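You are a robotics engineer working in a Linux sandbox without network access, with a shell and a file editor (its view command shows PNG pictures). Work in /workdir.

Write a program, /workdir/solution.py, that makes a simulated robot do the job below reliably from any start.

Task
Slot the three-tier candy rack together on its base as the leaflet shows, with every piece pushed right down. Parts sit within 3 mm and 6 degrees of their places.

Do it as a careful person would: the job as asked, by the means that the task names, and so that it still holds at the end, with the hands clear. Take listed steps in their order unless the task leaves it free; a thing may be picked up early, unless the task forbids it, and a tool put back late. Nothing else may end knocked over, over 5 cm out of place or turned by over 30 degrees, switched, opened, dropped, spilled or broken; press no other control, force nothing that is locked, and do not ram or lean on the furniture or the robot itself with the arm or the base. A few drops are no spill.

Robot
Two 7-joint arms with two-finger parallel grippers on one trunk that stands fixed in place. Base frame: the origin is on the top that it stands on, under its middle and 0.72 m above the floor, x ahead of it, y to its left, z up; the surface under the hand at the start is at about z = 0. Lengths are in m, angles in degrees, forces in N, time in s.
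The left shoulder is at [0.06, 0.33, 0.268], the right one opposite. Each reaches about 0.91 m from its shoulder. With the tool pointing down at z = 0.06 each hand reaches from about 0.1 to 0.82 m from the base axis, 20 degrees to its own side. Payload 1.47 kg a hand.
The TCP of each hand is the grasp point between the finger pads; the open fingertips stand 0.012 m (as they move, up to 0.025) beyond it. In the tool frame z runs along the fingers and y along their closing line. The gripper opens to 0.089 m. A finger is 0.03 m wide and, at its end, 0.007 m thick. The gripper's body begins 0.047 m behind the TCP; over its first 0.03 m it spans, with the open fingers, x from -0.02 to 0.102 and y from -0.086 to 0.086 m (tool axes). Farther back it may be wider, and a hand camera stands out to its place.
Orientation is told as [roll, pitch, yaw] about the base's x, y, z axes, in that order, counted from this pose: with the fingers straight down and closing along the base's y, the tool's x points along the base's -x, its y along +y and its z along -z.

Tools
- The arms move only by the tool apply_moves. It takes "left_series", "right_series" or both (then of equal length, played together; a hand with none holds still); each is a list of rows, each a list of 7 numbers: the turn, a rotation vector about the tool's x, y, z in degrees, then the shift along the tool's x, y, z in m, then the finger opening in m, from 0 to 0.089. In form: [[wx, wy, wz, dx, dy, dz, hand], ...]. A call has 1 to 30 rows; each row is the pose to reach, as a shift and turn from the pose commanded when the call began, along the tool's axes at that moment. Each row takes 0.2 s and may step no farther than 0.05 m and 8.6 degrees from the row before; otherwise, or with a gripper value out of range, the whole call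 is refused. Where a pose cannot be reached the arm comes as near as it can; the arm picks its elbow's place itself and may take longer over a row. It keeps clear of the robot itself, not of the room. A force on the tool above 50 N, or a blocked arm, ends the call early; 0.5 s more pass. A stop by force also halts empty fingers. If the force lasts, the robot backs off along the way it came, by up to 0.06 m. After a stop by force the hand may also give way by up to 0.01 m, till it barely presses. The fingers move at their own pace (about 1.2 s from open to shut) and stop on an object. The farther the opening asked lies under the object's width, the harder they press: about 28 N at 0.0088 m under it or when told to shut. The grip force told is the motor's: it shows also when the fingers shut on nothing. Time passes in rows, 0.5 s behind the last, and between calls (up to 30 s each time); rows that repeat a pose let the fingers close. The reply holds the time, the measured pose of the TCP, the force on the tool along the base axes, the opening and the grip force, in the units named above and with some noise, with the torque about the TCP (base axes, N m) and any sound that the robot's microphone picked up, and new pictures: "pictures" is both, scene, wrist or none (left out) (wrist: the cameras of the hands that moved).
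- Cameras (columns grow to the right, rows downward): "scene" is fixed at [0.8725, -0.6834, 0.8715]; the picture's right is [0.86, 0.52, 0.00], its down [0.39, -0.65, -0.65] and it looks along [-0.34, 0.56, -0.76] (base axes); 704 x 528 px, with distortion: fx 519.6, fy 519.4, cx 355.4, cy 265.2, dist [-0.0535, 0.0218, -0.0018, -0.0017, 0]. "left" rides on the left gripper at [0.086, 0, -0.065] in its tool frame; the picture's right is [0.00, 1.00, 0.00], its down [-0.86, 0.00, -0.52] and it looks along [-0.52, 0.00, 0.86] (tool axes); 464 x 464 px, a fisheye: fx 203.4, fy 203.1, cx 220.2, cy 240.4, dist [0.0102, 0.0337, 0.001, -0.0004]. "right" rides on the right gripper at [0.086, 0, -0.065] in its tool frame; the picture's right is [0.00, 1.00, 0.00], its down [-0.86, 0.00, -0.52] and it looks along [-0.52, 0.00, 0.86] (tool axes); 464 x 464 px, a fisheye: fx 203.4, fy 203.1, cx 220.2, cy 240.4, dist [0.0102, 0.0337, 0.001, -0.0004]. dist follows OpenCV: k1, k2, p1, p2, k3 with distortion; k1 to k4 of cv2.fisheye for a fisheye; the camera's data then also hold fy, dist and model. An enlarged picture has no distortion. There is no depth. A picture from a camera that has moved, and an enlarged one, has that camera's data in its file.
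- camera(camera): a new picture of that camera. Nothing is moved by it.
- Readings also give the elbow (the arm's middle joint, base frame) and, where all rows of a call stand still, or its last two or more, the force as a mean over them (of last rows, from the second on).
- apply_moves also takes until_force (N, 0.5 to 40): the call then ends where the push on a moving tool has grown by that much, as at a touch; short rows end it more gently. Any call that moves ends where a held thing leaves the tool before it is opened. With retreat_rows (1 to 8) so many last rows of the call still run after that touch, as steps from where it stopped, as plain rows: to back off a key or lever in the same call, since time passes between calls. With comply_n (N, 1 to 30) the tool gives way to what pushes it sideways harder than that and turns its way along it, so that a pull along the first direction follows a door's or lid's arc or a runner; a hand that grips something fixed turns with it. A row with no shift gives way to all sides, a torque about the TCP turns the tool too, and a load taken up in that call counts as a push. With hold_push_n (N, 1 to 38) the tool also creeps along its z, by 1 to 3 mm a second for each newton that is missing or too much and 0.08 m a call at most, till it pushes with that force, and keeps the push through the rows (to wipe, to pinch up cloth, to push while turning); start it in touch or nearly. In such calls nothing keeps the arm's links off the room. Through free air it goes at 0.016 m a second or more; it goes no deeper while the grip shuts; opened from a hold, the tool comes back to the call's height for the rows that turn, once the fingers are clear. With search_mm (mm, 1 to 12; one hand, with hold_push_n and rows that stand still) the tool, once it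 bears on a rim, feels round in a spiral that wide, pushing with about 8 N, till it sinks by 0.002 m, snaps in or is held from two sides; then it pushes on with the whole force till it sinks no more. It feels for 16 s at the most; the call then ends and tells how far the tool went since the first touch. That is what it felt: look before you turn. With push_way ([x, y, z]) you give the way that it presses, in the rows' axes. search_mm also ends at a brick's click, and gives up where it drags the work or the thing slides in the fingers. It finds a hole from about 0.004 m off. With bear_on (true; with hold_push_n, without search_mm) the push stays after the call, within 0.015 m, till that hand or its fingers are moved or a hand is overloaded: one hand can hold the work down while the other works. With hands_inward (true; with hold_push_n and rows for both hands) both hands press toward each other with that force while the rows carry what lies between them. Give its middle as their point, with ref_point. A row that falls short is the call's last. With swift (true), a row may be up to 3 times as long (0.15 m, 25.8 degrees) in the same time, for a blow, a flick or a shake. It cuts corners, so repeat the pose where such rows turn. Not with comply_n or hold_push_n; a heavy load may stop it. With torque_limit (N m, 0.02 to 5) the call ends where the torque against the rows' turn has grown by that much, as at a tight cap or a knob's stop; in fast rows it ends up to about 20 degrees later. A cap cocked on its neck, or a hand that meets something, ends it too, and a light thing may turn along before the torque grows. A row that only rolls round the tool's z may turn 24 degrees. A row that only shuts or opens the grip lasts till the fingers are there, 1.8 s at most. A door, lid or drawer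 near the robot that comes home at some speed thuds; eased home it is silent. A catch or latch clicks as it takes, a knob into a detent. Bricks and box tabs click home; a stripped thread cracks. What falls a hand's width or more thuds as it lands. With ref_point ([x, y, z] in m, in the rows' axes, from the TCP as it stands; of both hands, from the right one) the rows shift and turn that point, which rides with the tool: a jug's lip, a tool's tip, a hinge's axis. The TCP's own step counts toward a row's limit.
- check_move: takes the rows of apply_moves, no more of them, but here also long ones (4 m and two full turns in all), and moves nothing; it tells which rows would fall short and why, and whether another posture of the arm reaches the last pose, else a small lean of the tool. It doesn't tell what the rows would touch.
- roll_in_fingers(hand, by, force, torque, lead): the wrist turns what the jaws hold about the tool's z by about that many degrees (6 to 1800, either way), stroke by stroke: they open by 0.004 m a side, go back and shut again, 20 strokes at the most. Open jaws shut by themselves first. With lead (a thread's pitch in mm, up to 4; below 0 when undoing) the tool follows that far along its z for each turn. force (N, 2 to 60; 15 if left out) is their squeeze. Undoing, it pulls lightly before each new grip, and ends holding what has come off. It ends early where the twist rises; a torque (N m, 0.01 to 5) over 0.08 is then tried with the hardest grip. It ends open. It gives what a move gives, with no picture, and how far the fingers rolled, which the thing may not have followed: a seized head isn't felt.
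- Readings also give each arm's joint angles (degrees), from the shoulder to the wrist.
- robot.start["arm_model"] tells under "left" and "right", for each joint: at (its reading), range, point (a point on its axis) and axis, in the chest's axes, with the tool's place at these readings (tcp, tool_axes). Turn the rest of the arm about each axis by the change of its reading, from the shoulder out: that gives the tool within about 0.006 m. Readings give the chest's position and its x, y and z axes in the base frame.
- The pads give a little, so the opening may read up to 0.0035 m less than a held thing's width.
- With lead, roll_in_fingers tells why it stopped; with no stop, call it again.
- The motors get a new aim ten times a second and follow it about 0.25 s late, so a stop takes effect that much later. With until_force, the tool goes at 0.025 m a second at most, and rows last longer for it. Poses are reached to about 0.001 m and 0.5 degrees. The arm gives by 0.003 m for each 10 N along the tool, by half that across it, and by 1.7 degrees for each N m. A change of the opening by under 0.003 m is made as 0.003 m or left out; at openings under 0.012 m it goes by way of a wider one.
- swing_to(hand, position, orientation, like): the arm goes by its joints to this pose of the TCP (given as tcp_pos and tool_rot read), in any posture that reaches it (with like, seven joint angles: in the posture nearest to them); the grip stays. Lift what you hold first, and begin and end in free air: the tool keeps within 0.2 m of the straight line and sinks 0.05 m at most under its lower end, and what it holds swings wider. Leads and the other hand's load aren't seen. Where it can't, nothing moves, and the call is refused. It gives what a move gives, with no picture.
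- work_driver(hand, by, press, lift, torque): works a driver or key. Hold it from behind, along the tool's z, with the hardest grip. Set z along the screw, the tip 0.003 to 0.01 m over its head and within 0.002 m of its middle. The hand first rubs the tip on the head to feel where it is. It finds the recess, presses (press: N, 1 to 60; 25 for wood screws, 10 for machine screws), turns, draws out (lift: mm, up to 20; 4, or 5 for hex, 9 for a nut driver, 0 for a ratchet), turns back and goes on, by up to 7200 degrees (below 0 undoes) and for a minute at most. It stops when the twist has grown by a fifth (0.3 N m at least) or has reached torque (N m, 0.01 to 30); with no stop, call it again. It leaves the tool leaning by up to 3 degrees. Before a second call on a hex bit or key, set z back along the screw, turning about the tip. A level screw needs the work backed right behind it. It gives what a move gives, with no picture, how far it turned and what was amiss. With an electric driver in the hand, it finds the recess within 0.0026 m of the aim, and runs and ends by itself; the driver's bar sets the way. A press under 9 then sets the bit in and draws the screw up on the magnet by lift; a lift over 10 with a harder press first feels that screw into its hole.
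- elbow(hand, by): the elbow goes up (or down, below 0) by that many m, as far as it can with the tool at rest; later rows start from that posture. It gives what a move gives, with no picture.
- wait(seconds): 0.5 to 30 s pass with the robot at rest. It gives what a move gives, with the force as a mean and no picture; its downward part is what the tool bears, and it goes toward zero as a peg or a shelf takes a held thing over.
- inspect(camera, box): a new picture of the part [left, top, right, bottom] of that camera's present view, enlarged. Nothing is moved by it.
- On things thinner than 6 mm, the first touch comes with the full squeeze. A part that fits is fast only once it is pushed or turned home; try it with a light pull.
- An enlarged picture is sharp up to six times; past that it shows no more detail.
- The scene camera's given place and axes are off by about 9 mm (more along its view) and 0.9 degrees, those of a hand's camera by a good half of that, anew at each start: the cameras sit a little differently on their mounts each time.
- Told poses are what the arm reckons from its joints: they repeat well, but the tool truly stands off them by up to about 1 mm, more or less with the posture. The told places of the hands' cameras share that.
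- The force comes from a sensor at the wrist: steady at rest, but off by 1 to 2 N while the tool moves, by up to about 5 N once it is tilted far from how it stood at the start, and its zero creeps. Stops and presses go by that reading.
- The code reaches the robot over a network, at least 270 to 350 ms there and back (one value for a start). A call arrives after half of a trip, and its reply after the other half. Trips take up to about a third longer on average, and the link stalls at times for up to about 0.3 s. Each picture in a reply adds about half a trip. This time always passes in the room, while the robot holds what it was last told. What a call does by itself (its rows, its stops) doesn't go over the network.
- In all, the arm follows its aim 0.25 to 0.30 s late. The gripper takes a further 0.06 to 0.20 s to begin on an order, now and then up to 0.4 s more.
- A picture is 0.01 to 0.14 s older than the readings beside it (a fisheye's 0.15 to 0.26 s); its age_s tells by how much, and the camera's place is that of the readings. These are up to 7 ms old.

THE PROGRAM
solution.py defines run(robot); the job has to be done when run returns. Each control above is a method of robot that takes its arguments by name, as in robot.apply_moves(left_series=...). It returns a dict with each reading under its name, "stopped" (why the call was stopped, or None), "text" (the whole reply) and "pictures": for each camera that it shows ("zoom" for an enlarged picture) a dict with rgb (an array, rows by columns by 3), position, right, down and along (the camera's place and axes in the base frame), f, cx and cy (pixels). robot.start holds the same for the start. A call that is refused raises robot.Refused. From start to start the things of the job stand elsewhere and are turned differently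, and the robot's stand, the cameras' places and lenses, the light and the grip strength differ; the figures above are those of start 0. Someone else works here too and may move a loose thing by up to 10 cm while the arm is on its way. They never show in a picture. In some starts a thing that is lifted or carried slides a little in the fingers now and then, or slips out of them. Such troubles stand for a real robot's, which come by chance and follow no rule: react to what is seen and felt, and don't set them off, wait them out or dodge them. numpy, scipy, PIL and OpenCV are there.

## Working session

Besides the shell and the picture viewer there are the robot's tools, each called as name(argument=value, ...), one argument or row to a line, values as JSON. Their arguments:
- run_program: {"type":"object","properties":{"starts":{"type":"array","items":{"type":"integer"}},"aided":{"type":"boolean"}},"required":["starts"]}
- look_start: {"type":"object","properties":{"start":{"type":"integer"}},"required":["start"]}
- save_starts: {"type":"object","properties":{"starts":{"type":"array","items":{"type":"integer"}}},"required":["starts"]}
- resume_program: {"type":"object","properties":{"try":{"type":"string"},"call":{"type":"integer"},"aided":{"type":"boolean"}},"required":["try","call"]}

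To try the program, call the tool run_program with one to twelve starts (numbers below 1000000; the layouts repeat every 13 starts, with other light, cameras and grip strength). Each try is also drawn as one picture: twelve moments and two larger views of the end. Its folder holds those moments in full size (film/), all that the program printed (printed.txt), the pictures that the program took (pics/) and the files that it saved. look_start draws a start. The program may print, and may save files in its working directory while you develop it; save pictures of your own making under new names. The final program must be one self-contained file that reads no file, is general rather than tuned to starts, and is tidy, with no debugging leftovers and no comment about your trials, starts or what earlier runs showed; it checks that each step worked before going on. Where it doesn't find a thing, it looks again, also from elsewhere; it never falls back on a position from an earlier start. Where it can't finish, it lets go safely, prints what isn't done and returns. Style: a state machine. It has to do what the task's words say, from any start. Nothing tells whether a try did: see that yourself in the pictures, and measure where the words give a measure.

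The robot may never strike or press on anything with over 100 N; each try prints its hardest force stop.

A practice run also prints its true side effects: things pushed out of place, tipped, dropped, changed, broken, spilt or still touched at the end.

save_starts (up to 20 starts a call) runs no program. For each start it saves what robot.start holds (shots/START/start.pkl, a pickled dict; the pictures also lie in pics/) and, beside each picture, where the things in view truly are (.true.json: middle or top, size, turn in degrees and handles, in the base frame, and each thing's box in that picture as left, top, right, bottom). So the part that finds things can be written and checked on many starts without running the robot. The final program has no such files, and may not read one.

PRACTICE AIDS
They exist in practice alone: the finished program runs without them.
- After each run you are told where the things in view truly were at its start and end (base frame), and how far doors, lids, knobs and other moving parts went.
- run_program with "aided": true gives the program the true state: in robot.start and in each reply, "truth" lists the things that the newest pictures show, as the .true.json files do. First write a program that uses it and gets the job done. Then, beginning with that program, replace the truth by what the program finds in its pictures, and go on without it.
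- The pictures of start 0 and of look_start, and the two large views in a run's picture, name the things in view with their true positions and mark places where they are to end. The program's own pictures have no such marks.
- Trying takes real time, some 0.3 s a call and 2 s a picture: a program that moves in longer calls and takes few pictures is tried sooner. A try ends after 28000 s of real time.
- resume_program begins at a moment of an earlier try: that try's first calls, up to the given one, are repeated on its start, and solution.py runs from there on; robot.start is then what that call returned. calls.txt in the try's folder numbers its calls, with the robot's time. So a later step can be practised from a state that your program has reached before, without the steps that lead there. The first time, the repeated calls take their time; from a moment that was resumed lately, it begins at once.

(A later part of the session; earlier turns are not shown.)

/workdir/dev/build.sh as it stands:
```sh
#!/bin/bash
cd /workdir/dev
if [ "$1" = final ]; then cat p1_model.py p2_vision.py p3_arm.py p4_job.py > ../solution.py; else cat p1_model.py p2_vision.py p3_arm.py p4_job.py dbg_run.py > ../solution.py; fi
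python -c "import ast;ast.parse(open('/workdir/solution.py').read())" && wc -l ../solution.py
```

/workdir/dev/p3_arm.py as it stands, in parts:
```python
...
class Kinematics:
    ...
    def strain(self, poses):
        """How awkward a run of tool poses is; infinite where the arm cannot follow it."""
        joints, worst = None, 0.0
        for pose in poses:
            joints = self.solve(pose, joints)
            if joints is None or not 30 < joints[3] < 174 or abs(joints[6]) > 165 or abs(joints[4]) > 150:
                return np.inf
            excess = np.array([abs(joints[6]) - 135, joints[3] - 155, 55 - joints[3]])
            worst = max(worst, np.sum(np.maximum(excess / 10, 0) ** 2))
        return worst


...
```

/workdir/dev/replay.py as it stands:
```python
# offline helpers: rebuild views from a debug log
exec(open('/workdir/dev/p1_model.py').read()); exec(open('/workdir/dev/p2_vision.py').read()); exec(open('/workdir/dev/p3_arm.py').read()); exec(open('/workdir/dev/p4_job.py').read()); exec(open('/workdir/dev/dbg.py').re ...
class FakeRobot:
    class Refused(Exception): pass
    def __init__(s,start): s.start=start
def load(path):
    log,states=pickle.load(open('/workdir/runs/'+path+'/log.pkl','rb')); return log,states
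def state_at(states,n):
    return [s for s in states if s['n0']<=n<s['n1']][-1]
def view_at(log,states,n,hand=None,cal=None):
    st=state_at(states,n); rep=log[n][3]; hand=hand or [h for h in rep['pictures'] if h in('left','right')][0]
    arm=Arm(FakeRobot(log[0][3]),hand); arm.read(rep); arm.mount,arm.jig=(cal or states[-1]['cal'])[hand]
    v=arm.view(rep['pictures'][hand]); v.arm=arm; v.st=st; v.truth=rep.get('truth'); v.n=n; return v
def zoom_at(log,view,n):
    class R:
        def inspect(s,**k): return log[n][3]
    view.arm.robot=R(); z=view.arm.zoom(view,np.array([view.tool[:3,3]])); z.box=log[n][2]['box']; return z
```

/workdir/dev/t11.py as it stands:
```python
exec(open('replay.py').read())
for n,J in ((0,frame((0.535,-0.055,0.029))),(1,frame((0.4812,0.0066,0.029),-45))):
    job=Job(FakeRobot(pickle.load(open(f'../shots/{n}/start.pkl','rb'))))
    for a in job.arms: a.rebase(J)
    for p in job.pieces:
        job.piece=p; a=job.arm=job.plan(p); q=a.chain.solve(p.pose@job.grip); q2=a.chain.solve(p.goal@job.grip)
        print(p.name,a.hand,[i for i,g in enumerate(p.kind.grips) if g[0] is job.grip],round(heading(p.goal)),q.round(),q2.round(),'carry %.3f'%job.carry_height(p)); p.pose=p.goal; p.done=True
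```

```bash
cd /workdir/dev; sed -i 's/not 30 < joints\[3\] < 174/not 30 < joints[3] < 185/; s/joints\[3\] - 155, 55 - joints\[3\]/joints[3] - 170, 55 - joints[3]/' p3_arm.py; python t11.py | tail -14 | head -9; python - <<'E'
import pickle
s=pickle.load(open('/workdir/shots/1/start.pkl','rb')); print(s['arm_model']['right']['range'])
E
./build.sh
```

```text
left side right [1] 0 [ 62. -37.   0. 170.   0.  48.  17.] [ 40.  39.   0.  80.  -0.  61. -95.] carry 0.247
right side right [1] 0 [ 49. -40.   0. 171.   0.  49.   4.] [ 37.   4.   0. 133.  -0.  43. -98.] carry 0.248
shelf 1 left [0] 90 [ 7. 39.  0. 94.  0. 47. 52.] [38. 32.  0. 96.  0. 52. 83.] carry 0.166
shelf 2 left [0] 90 [12. 53.  0. 69.  0. 58. 57.] [ 38.  19.   0. 112.   0.  49.  83.] carry 0.166
shelf 3 left [2] 90 [ 22.  62.   0.  55. -22.  56.  78.] [ 47.   6.   0. 125. -25.  53. 109.] carry 0.170
lip 1 right [0] 90 [  6. -20.   0. 161.   0.  39. -39.] [ 29.  24.   0. 105.  -0.  51. -16.] carry 0.237
lip 2 right [0] 90 [ 15. -27.   0. 166.   0.  41. -30.] [ 35.  19.   0. 107.  -0.  53. -10.] carry 0.237
lip 3 right [0] 90 [ 25. -33.   0. 170.   0.  43. -20.] [ 42.  16.   0. 107.  -0.  57.  -3.] carry 0.237
header right [0] 90 [ 37. -41.   0. 170.   0.  51.  -8.] [ 49.  13.   0. 103.  -0.  64.   4.] carry 0.261
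[[-175.0, 175.0], [-116.0, 118.0], [-175.0, 175.0], [-3.0, 181.0], [-175.0, 175.0], [-95.0, 178.0], [-175.0, 175.0]]
1196 ../solution.py
```

```bash
cd /workdir/dev; sed -i 's/not 30 < joints\[3\] < 185/not 30 < joints[3] < 177/' p3_arm.py; ./build.sh
```

```text
1196 ../solution.py
```

run_program(
  starts=[1,3],
  aided=true,
)

```text
start 1: the program ran to its end; ended at 585 s after 245 calls; force stops 0; side effects: none; picture: runs/012_start1/film.png
truly, at the start (base frame, m): stepped rack side middle [0.214, -0.15, 0.083], turned 45.0 degrees; stepped rack side middle [0.177, -0.113, 0.083], turned 45.0 degrees; slotted rack shelf middle [0.779, 0.134, 0.029], turned 45.0 degrees; slotted rack shelf middle [0.658, 0.254, 0.029], turned 45.0 degrees; slotted rack shelf middle [0.718, 0.194, 0.029], turned 45.0 degrees; rack lip middle [0.361, -0.297, 0.052], turned 45.0 degrees; rack lip middle [0.324, -0.26, 0.052], turned 45.0 degrees; rack lip middle [0.287, -0.223, 0.052], turned 45.0 degrees; rack header middle [0.25, -0.187, 0.07], turned 45.0 degrees; lane divider middle [0.536, 0.246, 0.033], turned 135.0 degrees; lane divider middle [0.569, 0.279, 0.033], turned 135.0 degrees; lane divider middle [0.601, 0.311, 0.033], turned 135.0 degrees; lane divider middle [0.634, 0.344, 0.033], turned 135.0 degrees; lane divider middle [0.666, 0.376, 0.033], turned 135.0 degrees; candy rack base middle [0.481, 0.007, 0.022], turned 45.0 degrees; rack jig board middle [0.481, 0.007, 0.023], turned 45.0 degrees
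truly, at the end (base frame, m): stepped rack side middle [0.41, -0.064, 0.084], turned 135.0 degrees; stepped rack side middle [0.552, 0.078, 0.084], turned 135.0 degrees; slotted rack shelf middle [0.482, 0.007, 0.109], turned 45.0 degrees; slotted rack shelf middle [0.525, -0.037, 0.084], turned 45.0 degrees; slotted rack shelf middle [0.438, 0.051, 0.134], turned 45.0 degrees; rack lip middle [0.547, -0.059, 0.067], turned 45.0 degrees; rack lip middle [0.503, -0.015, 0.092], turned 45.0 degrees; rack lip middle [0.459, 0.029, 0.117], turned 45.0 degrees; rack header middle [0.416, 0.073, 0.16], turned 45.0 degrees; lane divider middle [0.502, -0.06, 0.097], turned 135.0 degrees; lane divider middle [0.549, -0.013, 0.097], turned 134.0 degrees; lane divider middle [0.458, -0.016, 0.122], turned 134.0 degrees; lane divider middle [0.505, 0.03, 0.122], turned 134.0 degrees; lane divider middle [0.438, 0.051, 0.147], turned 135.0 degrees; candy rack leaflet middle [0.534, 0.482, 0.133], turned 48.0 degrees
shelf 3: not where it was
   SLIP 174 transport divider 1 422.0 [ 0.  0. 21.  0.] -> [-3.  -0.2 21.4  0. ] gap 0.0059
The rack is assembled.

start 3: the program ran to its end; ended at 433 s after 177 calls; force stops 0; side effects: candy fin1 is still touched; picture: runs/012_start3/film.png
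truly, at the start (base frame, m): stepped rack side middle [0.457, -0.355, 0.083], turned 90.0 degrees; stepped rack side middle [0.405, -0.355, 0.083], turned 90.0 degrees; slotted rack shelf middle [0.656, 0.245, 0.029], turned 90.0 degrees; slotted rack shelf middle [0.486, 0.245, 0.029], turned 90.0 degrees; slotted rack shelf middle [0.571, 0.245, 0.029], turned 90.0 degrees; rack lip middle [0.665, -0.355, 0.052], turned 90.0 degrees; rack lip middle [0.613, -0.355, 0.052], turned 90.0 degrees; rack lip middle [0.561, -0.355, 0.052], turned 90.0 degrees; rack header middle [0.509, -0.355, 0.07], turned 90.0 degrees; lane divider middle [0.405, 0.153, 0.033], turned 180.0 degrees; lane divider middle [0.405, 0.199, 0.033], turned 180.0 degrees; lane divider middle [0.405, 0.245, 0.033], turned 180.0 degrees; lane divider middle [0.405, 0.291, 0.033], turned 180.0 degrees; lane divider middle [0.405, 0.337, 0.033], turned 180.0 degrees; candy rack leaflet middle [0.227, 0.277, 0.133], turned 88.0 degrees; candy rack base middle [0.535, -0.055, 0.022], turned 90.0 degrees
truly, at the end (base frame, m): stepped rack side middle [0.535, -0.155, 0.084], turned -180.0 degrees; stepped rack side middle [0.535, 0.045, 0.084], turned -180.0 degrees; slotted rack shelf middle [0.535, -0.055, 0.109], turned 90.0 degrees; slotted rack shelf middle [0.597, -0.055, 0.084], turned 90.0 degrees; slotted rack shelf middle [0.473, -0.055, 0.134], turned 90.0 degrees; rack lip middle [0.628, -0.055, 0.067], turned 90.0 degrees; rack lip middle [0.566, -0.055, 0.092], turned 90.0 degrees; rack lip middle [0.504, -0.055, 0.117], turned 90.0 degrees; rack header middle [0.442, -0.055, 0.16], turned 90.0 degrees; lane divider middle [0.37, 0.546, 0.337], turned -145.0 degrees; lane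 divider middle [0.405, 0.199, 0.033], turned 180.0 degrees; lane divider middle [0.405, 0.245, 0.033], turned 180.0 degrees; lane divider middle [0.405, 0.291, 0.033], turned 180.0 degrees; lane divider middle [0.405, 0.337, 0.033], turned 180.0 degrees; painted trim middle [0.37, 0.76, 0.189], turned -90.0 degrees; routing template middle [0.22, 0.76, 0.189], turned -90.0 degrees
lip 3: it stops 34 mm above its seat
   TEXT 174 transport divider 1 left hand out of reach, approached as far as the arm can: row 21 (row 21: the arm is stretched; short by 0.01 m and 0.0 degrees)
   SLIP 174 transport divider 1 427.0 [ 0.  0. 21.  0.] -> [-2.9  0.2 20.8  0. ] gap 0.006
Stopped: the left arm cannot follow its path
Not done: divider 1, divider 2, divider 3, divider 4, divider 5
```

```bash
cd /workdir; cat runs/012_start1/notes.txt | cut -c1-200
```

```text
1 survey  0  cpu 3.2
1 calibrate  28.3 right mount [2.04, 2.98, -2.92, -0.13, -0.16, 0.49] jig err [-1.22, 0.26, 0.49, -0.04, -0.02, 0.01] cpu 1.6
10 calibrate  52.0 left mount [-1.99, 4.45, -3.47, 0.51, -0.06, -0.09] jig err [-0.84, -0.42, 0.1, -0.1, 0.03, -0.11] cpu 1.5
      match base [-2.  -2.4 -1.9 -0.4  0.3 -0.3] err [0.2 0.3 0.3 0.  0.  0. ] sup 1.00 slots 1.00 seen 1.00
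      match base [-2.2 -2.6 -2.  -0.4  0.3  0.7] err [0.3 0.5 0.6 0.1 0.1 0. ] sup 0.45 slots 0.30 seen 1.00
      match base [10.4 17.  18.   2.5 -1.3  0.6] err [0.6 0.9 1.  0.1 0.1 0.1] sup 0.25 slots 0.13 seen 0.99
18 register  57.1  cpu 0.4
21 choose  57.1  cpu 0.0
      match side [ 0.1 -0.3 -0.1 -0.2  0.   0. ] err [0.4 0.5 0.6 0.3 0.2 0.1] sup 0.65 slots 0.00 seen 0.35
21 find left side 62.0 r [-130.3 -300.1   -1.1] -90.0 grip [1] cpu 0.1
      match side [-0.1  0.2 -0.1  0.  -0.  -0. ] err [0.3 0.2 0.3 0.1 0.1 0.1] sup 0.75 slots 0.00 seen 0.30
23 approach left side 64.4 r [-130.1 -299.9   -1.2] -90.0 grip [1] cpu 0.1
24 grasp left side 69.9 at [-130.5 -400.6   -1.4   -0.1    0.1  -90. ] F [1.2 0.4 0.2] true-est [-0.8  0.3  0.4] tilt 0 cpu 0.0
      measure 27 slip [ 0.5 -0.4  0.  -0.2 -0.   0.1] drift [ 0.1  0.2 -0.4  0.  -0.  -0. ] err [0.  0.1 0.1 0.1 0.1 0. ] sup 0.67/264 0.74/527 rack 0.99
26 transport left side 75.8 at [ -1.    0.1 162.3   0.3   0.   -0.1] F [ 0.1  0.2 -1.2] true-est [-0.2 -0.  -0.3] tilt 0 cpu 0.9
      measure 29 slip [ 0.4 -0.3 -0.  -0.  -0.   0. ] drift [-0.1  0.4 -0.5 -0.   0.   0. ] err [0.  0.1 0.1 0.  0.1 0. ] sup 0.60/264 0.76/493 rack 0.98
28 align left side 80.3 at [-0.4  0.2 24.  -0.   0.1 -0.2] F [ 0.4  0.4 -0.8] true-est [-0.1  0.3 -0. ] tilt 0 cpu 0.9
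30 insert left side 86.3 at [ 0.   0.4  0.7 -0.  -0.  -0.1] F [ 0.3 -2.   6.7] true-est [-0.4  0.2 -0.7] tilt 0 cpu 0.0
      match side [-0.7 -0.6 -0.4 -0.2  0.1 -0.1] err [0.1 0.1 0.1 0.1 0.  0. ] sup 0.65 slots 0.00 seen 0.60
32 release left side 90.3 true err [-1.1 -0.2  0. ] tilt 0 cpu 0.2
35 choose left side 90.3  cpu 0.0
      match side [ 0.3 -0.3 -0.5 -0.2 -0.   0. ] err [0.4 0.5 0.5 0.3 0.2 0.1] sup 0.66 slots 0.00 seen 0.36
35 find right side 97.4 r [ -78.3 -300.3   -1.5] -90.0 grip [1] cpu 0.1
      match side [-0.   0.1 -0.5 -0.  -0.1  0.1] err [0.3 0.2 0.2 0.1 0.1 0.1] sup 0.79 slots 0.00 seen 0.30
38 approach right side 99.7 r [ -78.2 -300.2   -2. ] -89.9 grip [1] cpu 0.1
39 grasp right side 105.2 at [ -78.3 -200.    -2.2    0.     0.1  -89.9] F [0.6 0.3 0.1] true-est [-0.7 -0.4  1.2] tilt 0 cpu 0.0
      measure 42 slip [ 0.2 -0.3 -1.3 -0.  -0.  -0. ] drift [ 0.3 -0.3  0.1 -0.  -0.   0.1] err [0.  0.1 0.2 0.1 0.  0. ] sup 0.57/259 0.77/576 rack 0.82
41 transport right side 110.9 at [ -0.7  -0.2 163.9   0.1  -0.3  -0.1] F [ 0.1  0.2 -0.9] true-est [-0.2  0.7  0.1] tilt 0 cpu 1.0
      measure 44 slip [ 0.2 -0.3 -1.  -0.1 -0.   0. ] drift [ 0.5 -0.   0.2  0.2 -0.   0.1] err [0.  0.1 0.1 0.1 0.1 0. ] sup 0.63/259 0.71/553 rack 0.87
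43 align right side 115.5 at [ 0.  -0.4 23.3  0.  -0.2 -0.2] F [-0.1  0.1 -1. ] true-est [-0.3  0.1  0.7] tilt 0 cpu 0.9
45 insert right side 121.5 at [-0.4 -0.  -0.3 -0.2  0.  -0.2] F [-0.1 -0.2  0.5] true-est [-0.   1.   0.3] tilt 0 cpu 0.0
      match side [-0.2 -0.3  0.  -0.1  0.1 -0. ] err [0.1 0.1 0.1 0.1 0.  0. ] sup 0.71 slots 0.00 seen 0.63
47 release right side 125.3 true err [-0.4 -0.3  0. ] tilt 0 cpu 0.2
50 choose right side 125.3  cpu 0.0
      match two-slot shelf [ 0.2  0.5  0.2  0.   0.1 -0. ] err [0.1 0.1 0.5 0.5 0.3 0.1] sup 1.00 slots 1.00 seen 1.00
50 find shelf 1 135.5 l [-49.5 300.2   4.2] 90.0 grip [0] cpu 0.4
      match two-slot shelf [-0.2 -0.3  0.7 -0.  -0.  -0. ] err [0.1 0.1 0.1 0.2 0.1 0.1] sup 1.00 slots 1.00 seen 1.00
54 approach shelf 1 138.6 l [-49.2 300.    4.9] 90.0 grip [0] cpu 0.4
55 grasp shelf 1 144.1 at [300.  111.  -53.9   0.2   0.1  -0.1] F [-0.5 -0.1  1.1] true-est [-0.   0.9 -0.6] tilt 0 cpu 0.0
      measure 58 slip [ 0.1 -0.1  0.1 -0.3  0.1 -0. ] drift [-0.1 -0.   0.2 -0.  -0.1 -0. ] err [0.1 0.1 0.1 0.2 0.1 0. ] sup 0.70/232 0.81/129 rack 0.83
57 transport shelf 1 149.2 at [  0.1  -0.1 101.7  -0.2   0.1  -0. ] F [-0.   0.4 -0.7] true-est [ 0.   0.3 -0.2] tilt 0 cpu 1.0
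      measure 60 slip [-0.5 -0.2  0.3 -0.2  0.2  0. ] drift [-0.1  0.   0.   0.1 -0.1 -0. ] err [0.1 0.1 0.1 0.2 0.1 0. ] sup 0.80/233 0.82/123 rack 0.76
59 align shelf 1 153.2 at [-0.2  0.2 33.4  0.  -0.  -0.1] F [-0.1  0.1 -0.8] true-est [-0.4  0.7  0.1] tilt 0 cpu 0.8
61 insert shelf 1 160.0 at [-0.2 -0.4  0.4  0.  -0.  -0.1] F [-0.6  0.4  0.7] true-est [0.4 0.6 0.1] tilt 0 cpu 0.0
      match two-slot shelf [ 0.3 -0.4  0.1 -0.2 -0.1 -0.1] err [0.1 0.1 0.1 0.1 0.  0. ] sup 0.86 slots 0.77 seen 0.82
63 release shelf 1 163.7 true err [-0.2  0.1  0.5] tilt 0 cpu 0.1
66 choose shelf 1 163.7  cpu 0.0
      match two-slot shelf [ 0.   0.4  0.2 -0.   0.1 -0.1] err [0.2 0.1 0.5 0.5 0.4 0.1] sup 0.76 slots 0.57 seen 1.00
      match two-slot shelf [ 0.1  0.3  0.3  0.1 -0.  -0. ] err [0.1 0.2 0.5 0.4 0.3 0.1] sup 1.00 slots 1.00 seen 1.00
66 find shelf 2 169.8 l [120.7 300.1   4.3] 90.0 grip [0] cpu 0.5
      match two-slot shelf [-0.3 -0.1  0.2 -0.  -0.  -0. ] err [0.1 0.1 0.2 0.2 0.1 0.1] sup 0.98 slots 0.96 seen 1.00
69 approach shelf 2 173.5 l [120.8 299.8   4.6] 90.0 grip [2] cpu 0.6
70 grasp shelf 2 179.1 at [ 300.  -120.5  -79.9    0.1   -0.     0.1] F [-0.8  0.1  0.6] true-est [-0.1  0.7  0.4] tilt 0 cpu 0.0
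      measure 73 slip [ 0.1 -0.1 -0.3 -0.2  0.2  0.2] drift [ 0.  -0.7  0.5 -0.  -0.1 -0.1] err [0.1 0.1 0.1 0.1 0.1 0. ] sup 0.91/228 0.90/218 rack 0.80
72 transport shelf 2 184.2 at [-0.1  0.6 76.9 -0.1 -0.1 -0. ] F [-0.4  0.1 -0.6] true-est [ 0.2 -0.1  0.6] tilt 0 cpu 1.1
      measure 75 slip [ 0.1 -0.2 -0.6 -0.5  0.2  0.1] drift [ 0.2 -0.3  0.3  0.1 -0.  -0.1] err [0.1 0.1 0.1 0.1 0.1 0.1] sup 0.91/227 0.86/213 rack 0.88
74 align shelf 2 187.9 at [ 0.1 -0.1 34.3 -0.3 -0.2 -0.1] F [-0.4  0.1 -0.6] true-est [0.  0.6 0.2] tilt 0 cpu 1.1
76 insert shelf 2 195.1 at [ 0.1 -0.6 -0.1 -0.4 -0.2 -0.1] F [-0.5  0.4  1.2] true-est [0.7 0.3 0.6] tilt 0 cpu 0.0
      match two-slot shelf [ 0.3 -0.7  0.  -0.4 -0.1 -0. ] err [0.1 0.  0.1 0.1 0.  0. ] sup 0.90 slots 0.84 seen 0.85
78 release shelf 2 198.7 true err [0.3 0.8 0.5] tilt 0 cpu 0.1
81 choose shelf 2 198.7  cpu 0.0
      match one-slot shelf [ 0.3  0.5 -0.   0.   0.3 -0.1] err [0.1 0.1 0.5 0.5 0.3 0.1] sup 1.00 slots 1.00 seen 1.00
81 find shelf 3 205.1 l [ 35.5 300.3   4. ] 89.9 grip [0] cpu 0.5
      match one-slot shelf [-0.1 -0.4  0.5  0.  -0.1  0. ] err [0.1 0.1 0.2 0.2 0.1 0.1] sup 0.91 slots 0.81 seen 1.00
84 approach shelf 3 208.2 l [ 35.5 300.3   4. ] 89.9 grip [0] cpu 0.4
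      match one-slot shelf [-0.  -0.3  0.1  0.   0.1  0. ] err [0.1 0.1 0.5 0.5 0.3 0.1] sup 1.00 slots 1.00 seen 1.00
85 find shelf 3 212.7 l [ 35.8 300.3   4. ] 90.0 grip [0] cpu 0.5
      match one-slot shelf [ 0.  -0.1  0.6  0.  -0.1 -0. ] err [0.1 0.1 0.2 0.2 0.1 0.1] sup 0.96 slots 0.92 seen 1.00
88 approach shelf 3 215.7 l [ 35.9 300.3   4.7] 90.0 grip [0] cpu 0.4
89 grasp shelf 3 221.3 at [ 300.4  -97.4 -103.9   -0.1   -0.1    0. ] F [-0.   0.4  0. ] true-est [-0.4  0.5 -0.6] tilt 0 cpu 0.0
      measure 92 slip [-0.3  0.2  0.4  0.3  0.1  0.1] drift [ 0.5 -0.5  0.7 -0.  -0.1  0. ] err [0.1 0.1 0.1 0.1 0.1 0. ] sup 0.82/196 0.86/140 rack 0.84
91 transport shelf 3 226.4 at [ 0.2  0.9 51.   0.2  0.2 -0.1] F [ 0.2  0.6 -0.7] true-est [0.7 0.4 0.5] tilt 0 cpu 1.1
      measure 94 slip [-0.4  0.1  0.3  0.1  0.1  0.1] drift [ 0.2 -0.6  0.2  0.  -0.1 -0. ] err [0.1 0.1 0.1 0.1 0.1 0. ] sup 0.80/199 0.86/140 rack 0.82
93 align shelf 3 230.0 at [-0.5  0.1 34.2 -0.1 -0.2 -0.1] F [-0.1  0.2 -0.5] true-est [0.6 0.5 0.3] tilt 0 cpu 1.0
95 insert shelf 3 237.1 at [-0.4 -0.2 -0.3 -0.1 -0.1 -0.1] F [-0.6  0.4  0.7] true-est [0.5 0.9 0.8] tilt 0 cpu 0.0
      match one-slot shelf [-0.1 -0.4 -0.  -0.1 -0.  -0.1] err [0.1 0.1 0.1 0.1 0.  0. ] sup 0.87 slots 0.74 seen 0.80
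97 release shelf 3 240.6 true err [-0.6  0.1  0.5] tilt 0 cpu 0.1
100 choose shelf 3 240.6  cpu 0.0
      match lip [-1.9  0.6 -0.1 -0.  -0.  -0.2] err [0.6 0.6 1.  0.4 0.5 0.1] sup 0.62 slots 0.00 seen 0.31
100 find lip 1 249.0 r [ 129.4 -301.9  -15.1] 89.8 grip [0] cpu 0.2
      match lip [ 0.8 -0.3 -0.   0.   0.   0.1] err [0.3 0.3 0.5 0.2 0.2 0.1] sup 0.55 slots 0.00 seen 0.30
104 approach lip 1 251.3 r [ 129.7 -301.1  -15.1] 89.9 grip [0] cpu 0.1
105 grasp lip 1 256.9 at [-301.7  -37.2  -15.2   -0.2    0.1    0.1] F [ 0.  -0.1  0.1] true-est [1.3 1.1 0.7] tilt 0 cpu 0.0
      measure 108 slip [-0.5  0.1  1.7 -0.  -0.1  0.1] drift [ 0.2 -1.1 -0.4 -0.  -0.  -0.1] err [0.5 0.1 0.5 0.1 0.1 0. ] sup 0.70/151 0.66/249 rack 0.78
107 transport lip 1 262.0 at [ -0.3   0.5 150.5  -0.1   0.1   0.1] F [-0.  -0.1 -0.7] true-est [ 1.7 -0.5  1. ] tilt 0 cpu 1.2
      measure 110 slip [ 1.6  0.  -0.1 -0.1  0.   0.1] drift [ 0.1 -0.6 -0.2 -0.2 -0.1 -0.1] err [0.2 0.1 0.2 0.1 0.1 0. ] sup 0.76/152 0.79/242 rack 0.85
      measure 112 slip [ 2.   0.1 -0.3 -0.2 -0.   0.1] drift [ 0.1 -0.8 -0.2 -0.1 -0.  -0.1] err [0.3 0.1 0.3 0.1 0.1 0. ] sup 0.74/152 0.85/243 rack 0.83
109 align lip 1 269.9 at [ 0.6 -2.5 69.3 -0.  -0.2  0.1] F [-0.3  0.  -0.3] true-est [-0.3  1.1 -0.8] tilt 0 cpu 2.5
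113 insert lip 1 281.5 at [ 1.  -0.4  0.9 -0.1 -0.   0.1] F [ 0.1 -0.4  0.2] true-est [-0.8  0.4 -0.4] tilt 0 cpu 0.0
      match lip [-0.8  0.2  0.2 -0.1 -0.1 -0. ] err [0.2 0.1 0.2 0.  0.1 0. ] sup 0.73 slots 0.00 seen 0.54
116 release lip 1 285.2 true err [-0.1  0.1  0.5] tilt 0 cpu 0.1
119 choose lip 1 285.2  cpu 0.0
      match lip [-1.7  0.2 -0.   0.   0.   0. ] err [0.6 0.6 0.9 0.5 0.5 0.1] sup 0.83 slots 0.00 seen 0.31
119 find lip 2 291.5 r [  77.8 -301.7  -15. ] 90.0 grip [0] cpu 0.2
      match lip [ 0.3 -0.1 -0.1 -0.  -0.  -0.1] err [0.4 0.3 0.4 0.2 0.2 0.1] sup 0.57 slots 0.00 seen 0.31
122 approach lip 2 293.9 r [  77.9 -301.4  -15.1] 90.0 grip [0] cpu 0.2
123 grasp lip 2 299.6 at [-301.9  -46.6  -40.3    0.2    0.2   -0.2] F [0.2 0.2 0. ] true-est [2.1 0.4 0.8] tilt 0 cpu 0.0
      measure 126 slip [ 1.6 -0.  -0.  -0.4  0.1  0. ] drift [ 0.3 -0.9 -0.5 -0.1 -0.  -0. ] err [0.2 0.1 0.2 0.1 0.1 0. ] sup 0.64/160 0.74/253 rack 0.79
125 transport lip 2 304.7 at [  2.2   0.6 127.1  -0.4  -0.   -0.1] F [-0.3 -0.1 -0.6] true-est [ 0.1  0.2 -0.6] tilt 0 cpu 1.2
      measure 128 slip [ 2.4  0.1 -0.3 -0.2  0.2  0.1] drift [-0.1 -0.4 -0.2 -0.2  0.   0. ] err [0.3 0.1 0.3 0.1 0.1 0. ] sup 0.76/150 0.78/249 rack 0.81
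127 align lip 2 308.8 at [ 0.6 -2.5 69.6  0.2 -0.3 -0.1] F [-0.2  0.1 -0.5] true-est [-1.   0.8 -1.1] tilt 0 cpu 1.3
129 insert lip 2 320.0 at [ 0.7 -0.5  0.6 -0.3 -0.1 -0.1] F [ 0.1 -2.6  8.2] true-est [-0.5  0.7 -0.1] tilt 0 cpu 0.0
      match lip [-0.4  0.7 -0.3  0.5 -0.2 -0.1] err [0.3 0.2 0.2 0.1 0.1 0. ] sup 0.61 slots 0.00 seen 0.42
132 release lip 2 324.2 true err [-0.3  0.1  0.5] tilt 0 cpu 0.1
135 choose lip 2 324.2  cpu 0.0
      match lip [-1.6 -0.2 -0.1  0.  -0.   0.2] err [0.6 0.7 1.  0.5 0.5 0.1] sup 0.77 slots 0.00 seen 0.31
135 find lip 3 330.4 r [  26.2 -301.6  -15.1] 90.2 grip [0] cpu 0.1
      match lip [ 0.1 -0.1 -0.   0.   0.   0.1] err [0.4 0.3 0.5 0.2 0.2 0.1] sup 0.67 slots 0.00 seen 0.31
138 approach lip 3 332.8 r [  26.3 -301.5  -15.2] 90.3 grip [0] cpu 0.1
139 grasp lip 3 338.4 at [-301.6  -57.4  -65.3    0.    -0.     0.1] F [-0.4  0.3  0.2] true-est [1.9 1.4 0.8] tilt 0 cpu 0.0
      measure 142 slip [ 1.4 -0.6  0.  -0.2 -0.1  0. ] drift [-0.3 -0.2 -0.1 -0.1  0.  -0. ] err [0.2 0.1 0.2 0.1 0.1 0. ] sup 0.77/158 0.75/259 rack 0.81
141 transport lip 3 343.4 at [  1.3   0.9 102.4  -0.2   0.1   0.1] F [-0.2 -0.1 -0.7] true-est [ 0.2 -0.5  0.1] tilt 0 cpu 1.4
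      measure 144 slip [ 2.2 -0.8 -0.2 -0.2 -0.   0. ] drift [-0.4  0.1 -0.3  0.   0.  -0. ] err [0.2 0.1 0.2 0.1 0.1 0. ] sup 0.83/157 0.75/258 rack 0.82
143 align lip 3 347.6 at [ 0.4 -2.4 69.6 -0.2  0.1  0.1] F [-0.1  0.1 -0.9] true-est [-0.3 -0.  -0.1] tilt 0 cpu 1.0
145 insert lip 3 358.4 at [ 1.3 -0.1  0.8 -0.2 -0.   0.1] F [-0.1 -2.4  8. ] true-est [ 0.3  0.5 -0.3] tilt 0 cpu 0.0
      match lip [-0.5  1.1 -0.7  0.5 -0.1 -0. ] err [0.2 0.2 0.1 0.1 0.1 0. ] sup 0.48 slots 0.00 seen 0.43
148 release lip 3 362.6 true err [-0.5  0.1  0.5] tilt 0 cpu 0.1
151 choose lip 3 362.6  cpu 0.0
      match header [-0.6  0.5 -0.1 -0.1 -0.  -0.3] err [0.8 0.8 0.9 0.4 0.5 0.1] sup 0.59 slots 0.00 seen 0.28
151 find header 368.4 r [ -26.5 -300.6  -15.1] 89.7 grip [0] cpu 0.1
      match header [ 0.7 -0.4  0.1 -0.   0.   0.3] err [0.4 0.4 0.4 0.2 0.2 0.1] sup 0.56 slots 0.00 seen 0.28
154 approach header 370.7 r [ -26.  -299.9  -15. ] 90.0 grip [0] cpu 0.1
155 grasp header 376.3 at [-300.3  -67.   -90.3   -0.2    0.1    0.1] F [ 0.5  0.5 -0.2] true-est [0.6 1.1 0.3] tilt 0 cpu 0.0
      measure 158 slip [ 0.1 -0.7  0.2 -0.2  0.   0. ] drift [-0.  -0.5 -0.2 -0.  -0.  -0.1] err [0.2 0.1 0.2 0.1 0.1 0. ] sup 0.86/128 0.72/301 rack 0.84
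157 transport header 381.4 at [-0.2  0.4 77.8 -0.2  0.1  0.1] F [ 0.1  0.1 -1.4] true-est [0.3 0.1 0.2] tilt 0 cpu 1.3
      measure 160 slip [ 0.7 -0.7 -0.8 -0.   0.1  0. ] drift [-0.1 -0.   0.2 -0.1 -0.1 -0. ] err [0.2 0.1 0.2 0.1 0.1 0. ] sup 0.74/129 0.73/299 rack 0.80
159 align header 385.4 at [-0.1  1.  44.6 -0.2  0.  -0. ] F [ 0.3  0.1 -1.4] true-est [-0.5  0.3 -0.6] tilt 0 cpu 1.3
161 insert header 394.1 at [ 1.4 -0.1  1.1 -0.1 -0.1  0.1] F [ 0.1 -1.3  8.8] true-est [-0.5  0.  -1.1] tilt 0 cpu 0.0
      match header [ 0.4  0.   0.6 -0.  -0.1 -0.1] err [0.2 0.2 0.1 0.1 0.1 0. ] sup 0.67 slots 0.00 seen 0.45
164 release header 398.1 true err [-0.1  0.8  0. ] tilt 0 cpu 0.1
167 choose header 398.1  cpu 0.0
      match divider [ 1.1 -0.2 -0.1  0.   0.  -0.4] err [0.6 0.3 1.  0.5 0.5 0.6] sup 0.97 slots 0.00 seen 0.30
167 find divider 1 408.4 l [-128.9  207.8   -5.1] -0.4 grip [0] cpu 0.2
      match divider [ 1.1  0.2 -0.  -0.   0.   0.1] err [0.4 0.1 0.5 0.2 0.2 0.2] sup 0.93 slots 0.00 seen 0.37
171 approach divider 1 411.0 l [-127.8  208.    -5.1] -0.3 grip [0] cpu 0.2
172 grasp divider 1 416.5 at [-189.4  241.5  -64.4    0.    -0.1   -0.4] F [0.2 0.4 0.5] true-est [-3.1 -0.2  0.4] tilt 0 cpu 0.0
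   SLIP 174 transport divider 1 422.0 [ 0.  0. 21.  0.] -> [-3.  -0.2 21.4  0. ] gap 0.0059
      measure 175 slip [-3.3  0.3 -0.2  0.3  0.3 -0.5] drift [ 0.   0.5  0.3  0.  -0.   0. ] err [0.2 0.1 0.2 0.2 0.3 0.2] sup 0.88/84 0.74/116 rack 0.86
174 transport divider 1 422.0 at [ -3.1  -0.6 161.1   0.3  -0.2   0.6] F [0.2 0.5 0.1] true-est [-0.6  0.8  0.9] tilt 0 cpu 1.3
      measure 177 slip [-2.6  0.3 -0.6  0.3  0.4 -0.5] drift [-0.4  0.3  0.2  0.   0.1 -0. ] err [0.2 0.1 0.2 0.2 0.4 0.2] sup 0.76/85 0.88/91 rack 0.79
176 align divider 1 427.0 at [ 0.2 -0.3 17.8 -0.1 -0.1  0.2] F [0.3 0.1 0.2] true-est [0.3 0.5 0.2] tilt 1 cpu 1.3
178 insert divider 1 433.2 at [ 0.3 -0.   0.  -0.1 -0.4  0.2] F [-0.1  0.6  0.9] true-est [-0.4  0.9 -0. ] tilt 0 cpu 0.0
      match divider [ 0.7  0.5 -0.  -0.  -0.4 -0.1] err [0.1 0.2 0.1 0.5 0.3 0.2] sup 0.84 slots 0.00 seen 0.42
180 release divider 1 437.0 true err [-0.2  0.9  0. ] tilt 0 cpu 0.1
183 choose divider 1 437.0  cpu 0.0
      match divider [-0.4  0.1  0.1  0.  -0.  -0.3] err [0.7 0.3 1.  0.5 0.5 0.7] sup 0.96 slots 0.00 seen 0.30
183 find divider 2 442.9 l [-130.4  254.1   -4.9] -0.3 grip [0] cpu 0.2
      match divider [-0.2 -0.   0.   0.  -0.   0.2] err [0.5 0.1 0.5 0.2 0.2 0.3] sup 0.86 slots 0.00 seen 0.37
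186 approach divider 2 445.5 l [-130.7  254.    -4.8] -0.1 grip [0] cpu 0.1
187 grasp divider 2 451.0 at [-192.5  221.1  -63.8    0.1   -0.1   -0.1] F [0.4 0.2 0.3] true-est [-0.   0.3 -0.2] tilt 0 cpu 0.0
      measure 190 slip [-0.8  0.3  0.7  0.2  0.5 -0.5] drift [ 0.2  1.   0.5  0.1 -0.1 -0. ] err [0.3 0.1 0.3 0.2 0.3 0.2] sup 0.84/86 0.67/115 rack 0.84
189 transport divider 2 456.5 at [ -0.2  -1.1 160.4   0.2  -0.6   0.4] F [ 0.1  0.6 -0.2] true-est [0.1 1.9 0.6] tilt 0 cpu 1.2
      measure 192 slip [-0.2  0.3  0.2  0.3  0.4 -0.6] drift [-0.   0.4  0.3  0.1  0.1  0. ] err [0.2 0.1 0.2 0.2 0.4 0.2] sup 0.79/86 0.82/94 rack 0.79
191 align divider 2 461.4 at [ 0.2  0.2 18.3  0.   0.1  0. ] F [0.4 0.4 0.3] true-est [0.2 1.2 0.7] tilt 1 cpu 1.2
193 insert divider 2 467.3 at [ 0.6 -0.2 -0.5  0.  -0.3  0. ] F [-3.  -1.   8.1] true-est [-0.   0.3  0.5] tilt 1 cpu 0.0
      match divider [ 0.4 -0.2  0.2 -1.2  0.  -0.7] err [0.1 0.1 0.1 0.3 0.3 0.2] sup 0.85 slots 0.00 seen 0.42
195 release divider 2 471.4 true err [-0.2  0.8  0. ] tilt 0 cpu 0.1
198 choose divider 2 471.4  cpu 0.0
      match divider [ 0.4  0.7 -0.  -0.   0.  -0.5] err [0.6 0.3 1.  0.5 0.5 0.6] sup 0.94 slots 0.00 seen 0.30
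198 find divider 3 478.9 l [-129.6  300.7   -5. ] -0.5 grip [0] cpu 0.1
      match divider [-1.1 -0.5  0.1  0.  -0.   0.4] err [0.5 0.1 0.5 0.2 0.2 0.3] sup 0.92 slots 0.00 seen 0.37
201 approach divider 3 481.4 l [-130.8  300.2   -4.9] -0.1 grip [0] cpu 0.2
202 grasp divider 3 487.0 at [-131.   333.5  -89.3    0.     0.1   -0.1] F [0.3 0.1 0.1] true-est [ 0.5 -0.3  0.3] tilt 0 cpu 0.0
      measure 205 slip [-0.2  0.2 -0.3  0.3  0.6 -0.4] drift [ 0.   0.3 -0.  -0.  -0.  -0. ] err [0.2 0.1 0.1 0.2 0.3 0.2] sup 0.82/86 0.78/120 rack 0.79
204 transport divider 3 492.8 at [  0.6  -0.6 136.8   0.3  -0.5   0.3] F [ 0.2  0.5 -0.1] true-est [-0.2  0.8  0.2] tilt 0 cpu 1.3
      measure 207 slip [ 0.5  0.2 -0.7  0.3  0.4 -0.4] drift [-0.2  0.6  0.3  0.   0.1  0. ] err [0.2 0.1 0.1 0.2 0.4 0.2] sup 0.83/87 0.87/104 rack 0.70
206 align divider 3 497.5 at [ 0.7  0.3 17.7 -0.2 -0.1 -0.2] F [0.1 0.4 0.1] true-est [0.3 0.6 0.3] tilt 1 cpu 1.7
208 insert divider 3 503.8 at [ 0.4  0.1 -0.3 -0.1 -0.4 -0.2] F [-4.2 -0.   7.8] true-est [-0.8  0.8  0.3] tilt 0 cpu 0.0
      match divider [ 0.5  1.  -0.1  0.6 -0.4 -0.1] err [0.1 0.2 0.1 0.5 0.3 0.2] sup 0.87 slots 0.00 seen 0.40
210 release divider 3 507.8 true err [-0.4  0.9  0. ] tilt 0 cpu 0.1
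213 choose divider 3 507.8  cpu 0.0
      match divider [ 0.7  0.3 -0.2 -0.   0.  -0. ] err [0.5 0.3 1.  0.5 0.5 0.6] sup 0.97 slots 0.00 seen 0.30
213 find divider 4 515.0 l [-129.3  346.3   -5.2] -0.0 grip [0] cpu 0.1
      match divider [ 0.9 -0.1  0.1  0.   0.  -0.1] err [0.3 0.1 0.5 0.2 0.2 0.3] sup 0.88 slots 0.00 seen 0.37
216 approach divider 4 517.8 l [-128.4  346.2   -5.1] -0.1 grip [0] cpu 0.1
217 grasp divider 4 523.4 at [-128.7  313.2  -89.2   -0.1    0.2   -0.1] F [0.1 0.3 0.6] true-est [-1.9  0.1  0.2] tilt 0 cpu 0.0
      measure 220 slip [-2.9  0.2  0.4  0.4  1.  -0.4] drift [-0.3  0.9  0.3  0.2 -0.1  0. ] err [0.3 0.1 0.2 0.2 0.3 0.2] sup 0.74/85 0.74/106 rack 0.79
219 transport divider 4 529.1 at [ -2.6  -1.  135.8   0.4  -0.7   0.1] F [ 0.1  0.4 -0.1] true-est [0.2 1.1 1.2] tilt 0 cpu 1.5
      measure 222 slip [-2.2  0.3 -0.   0.4  0.5 -0.5] drift [-0.1  0.5  0.   0.1  0.1 -0. ] err [0.2 0.1 0.2 0.2 0.4 0.2] sup 0.86/84 0.77/93 rack 0.71
221 align divider 4 534.1 at [ 0.7  0.1 18.6  0.2  0.3  0.4] F [-0.1  0.4  0.3] true-est [0.3 0.7 0.4] tilt 1 cpu 1.6
223 insert divider 4 540.3 at [ 0.4 -0.1 -0.5 -0.  -0.3 -0.1] F [-4.1 -0.6  7.6] true-est [-0.1  0.2  0.5] tilt 1 cpu 0.0
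      match divider [ 0.3 -0.4 -0.1 -1.1 -0.3 -0.4] err [0.1 0.2 0.1 0.3 0.3 0.2] sup 0.86 slots 0.00 seen 0.41
225 release divider 4 544.2 true err [0.3 0.1 0. ] tilt 0 cpu 0.1
228 choose divider 4 544.2  cpu 0.0
      match divider [ 1.9  0.4 -0.1 -0.   0.  -0.3] err [0.5 0.3 1.  0.5 0.5 0.6] sup 0.86 slots 0.00 seen 0.30
228 find divider 5 550.2 l [-128.1  392.4   -5.1] -0.3 grip [0] cpu 0.2
      match divider [-0.5 -0.3  0.1  0.  -0.   0.1] err [0.3 0.1 0.5 0.2 0.2 0.3] sup 0.89 slots 0.00 seen 0.37
231 approach divider 5 552.9 l [-128.5  392.1   -5.1] -0.2 grip [0] cpu 0.2
232 grasp divider 5 558.4 at [ -66.5  392.2 -114.2    0.    -0.    -0.3] F [0.4 0.2 0.3] true-est [-2.1 -0.3  0.2] tilt 0 cpu 0.0
      measure 235 slip [-2.4  0.2  1.   0.2  0.7 -0.4] drift [-0.5  0.9 -0.4  0.1  0.   0. ] err [0.3 0.1 0.2 0.2 0.3 0.2] sup 0.83/86 0.72/117 rack 0.77
234 transport divider 5 564.6 at [ -3.   -1.  111.6   0.4  -0.8   0.2] F [-0.   0.4  0.3] true-est [0.4 1.9 0.4] tilt 0 cpu 1.5
      measure 237 slip [-2.   0.3 -0.1  0.4  0.5 -0.5] drift [-0.6  0.5 -0.1  0.1  0.   0. ] err [0.2 0.1 0.1 0.2 0.4 0.2] sup 0.73/84 0.89/99 rack 0.73
236 align divider 5 569.2 at [ 0.2  0.3 18.8  0.3  0.1  0.2] F [0.5 0.2 0.3] true-est [-0.2  0.5  0.2] tilt 1 cpu 1.6
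238 insert divider 5 575.5 at [ 0.1 -0.  -0.2  0.3  0.1  0.2] F [-0.3  0.4  1.3] true-est [-0.1  0.9  0.2] tilt 1 cpu 0.0
      match divider [ 0.4  0.3 -0.4  0.3 -0.1 -0.2] err [0.1 0.2 0.1 0.5 0.3 0.2] sup 0.87 slots 0.00 seen 0.40
240 release divider 5 579.4 true err [0.1 0.8 0. ] tilt 0 cpu 0.1
243 choose divider 5 579.4  cpu 0.0
243 finish  584.5  cpu 0.0
```

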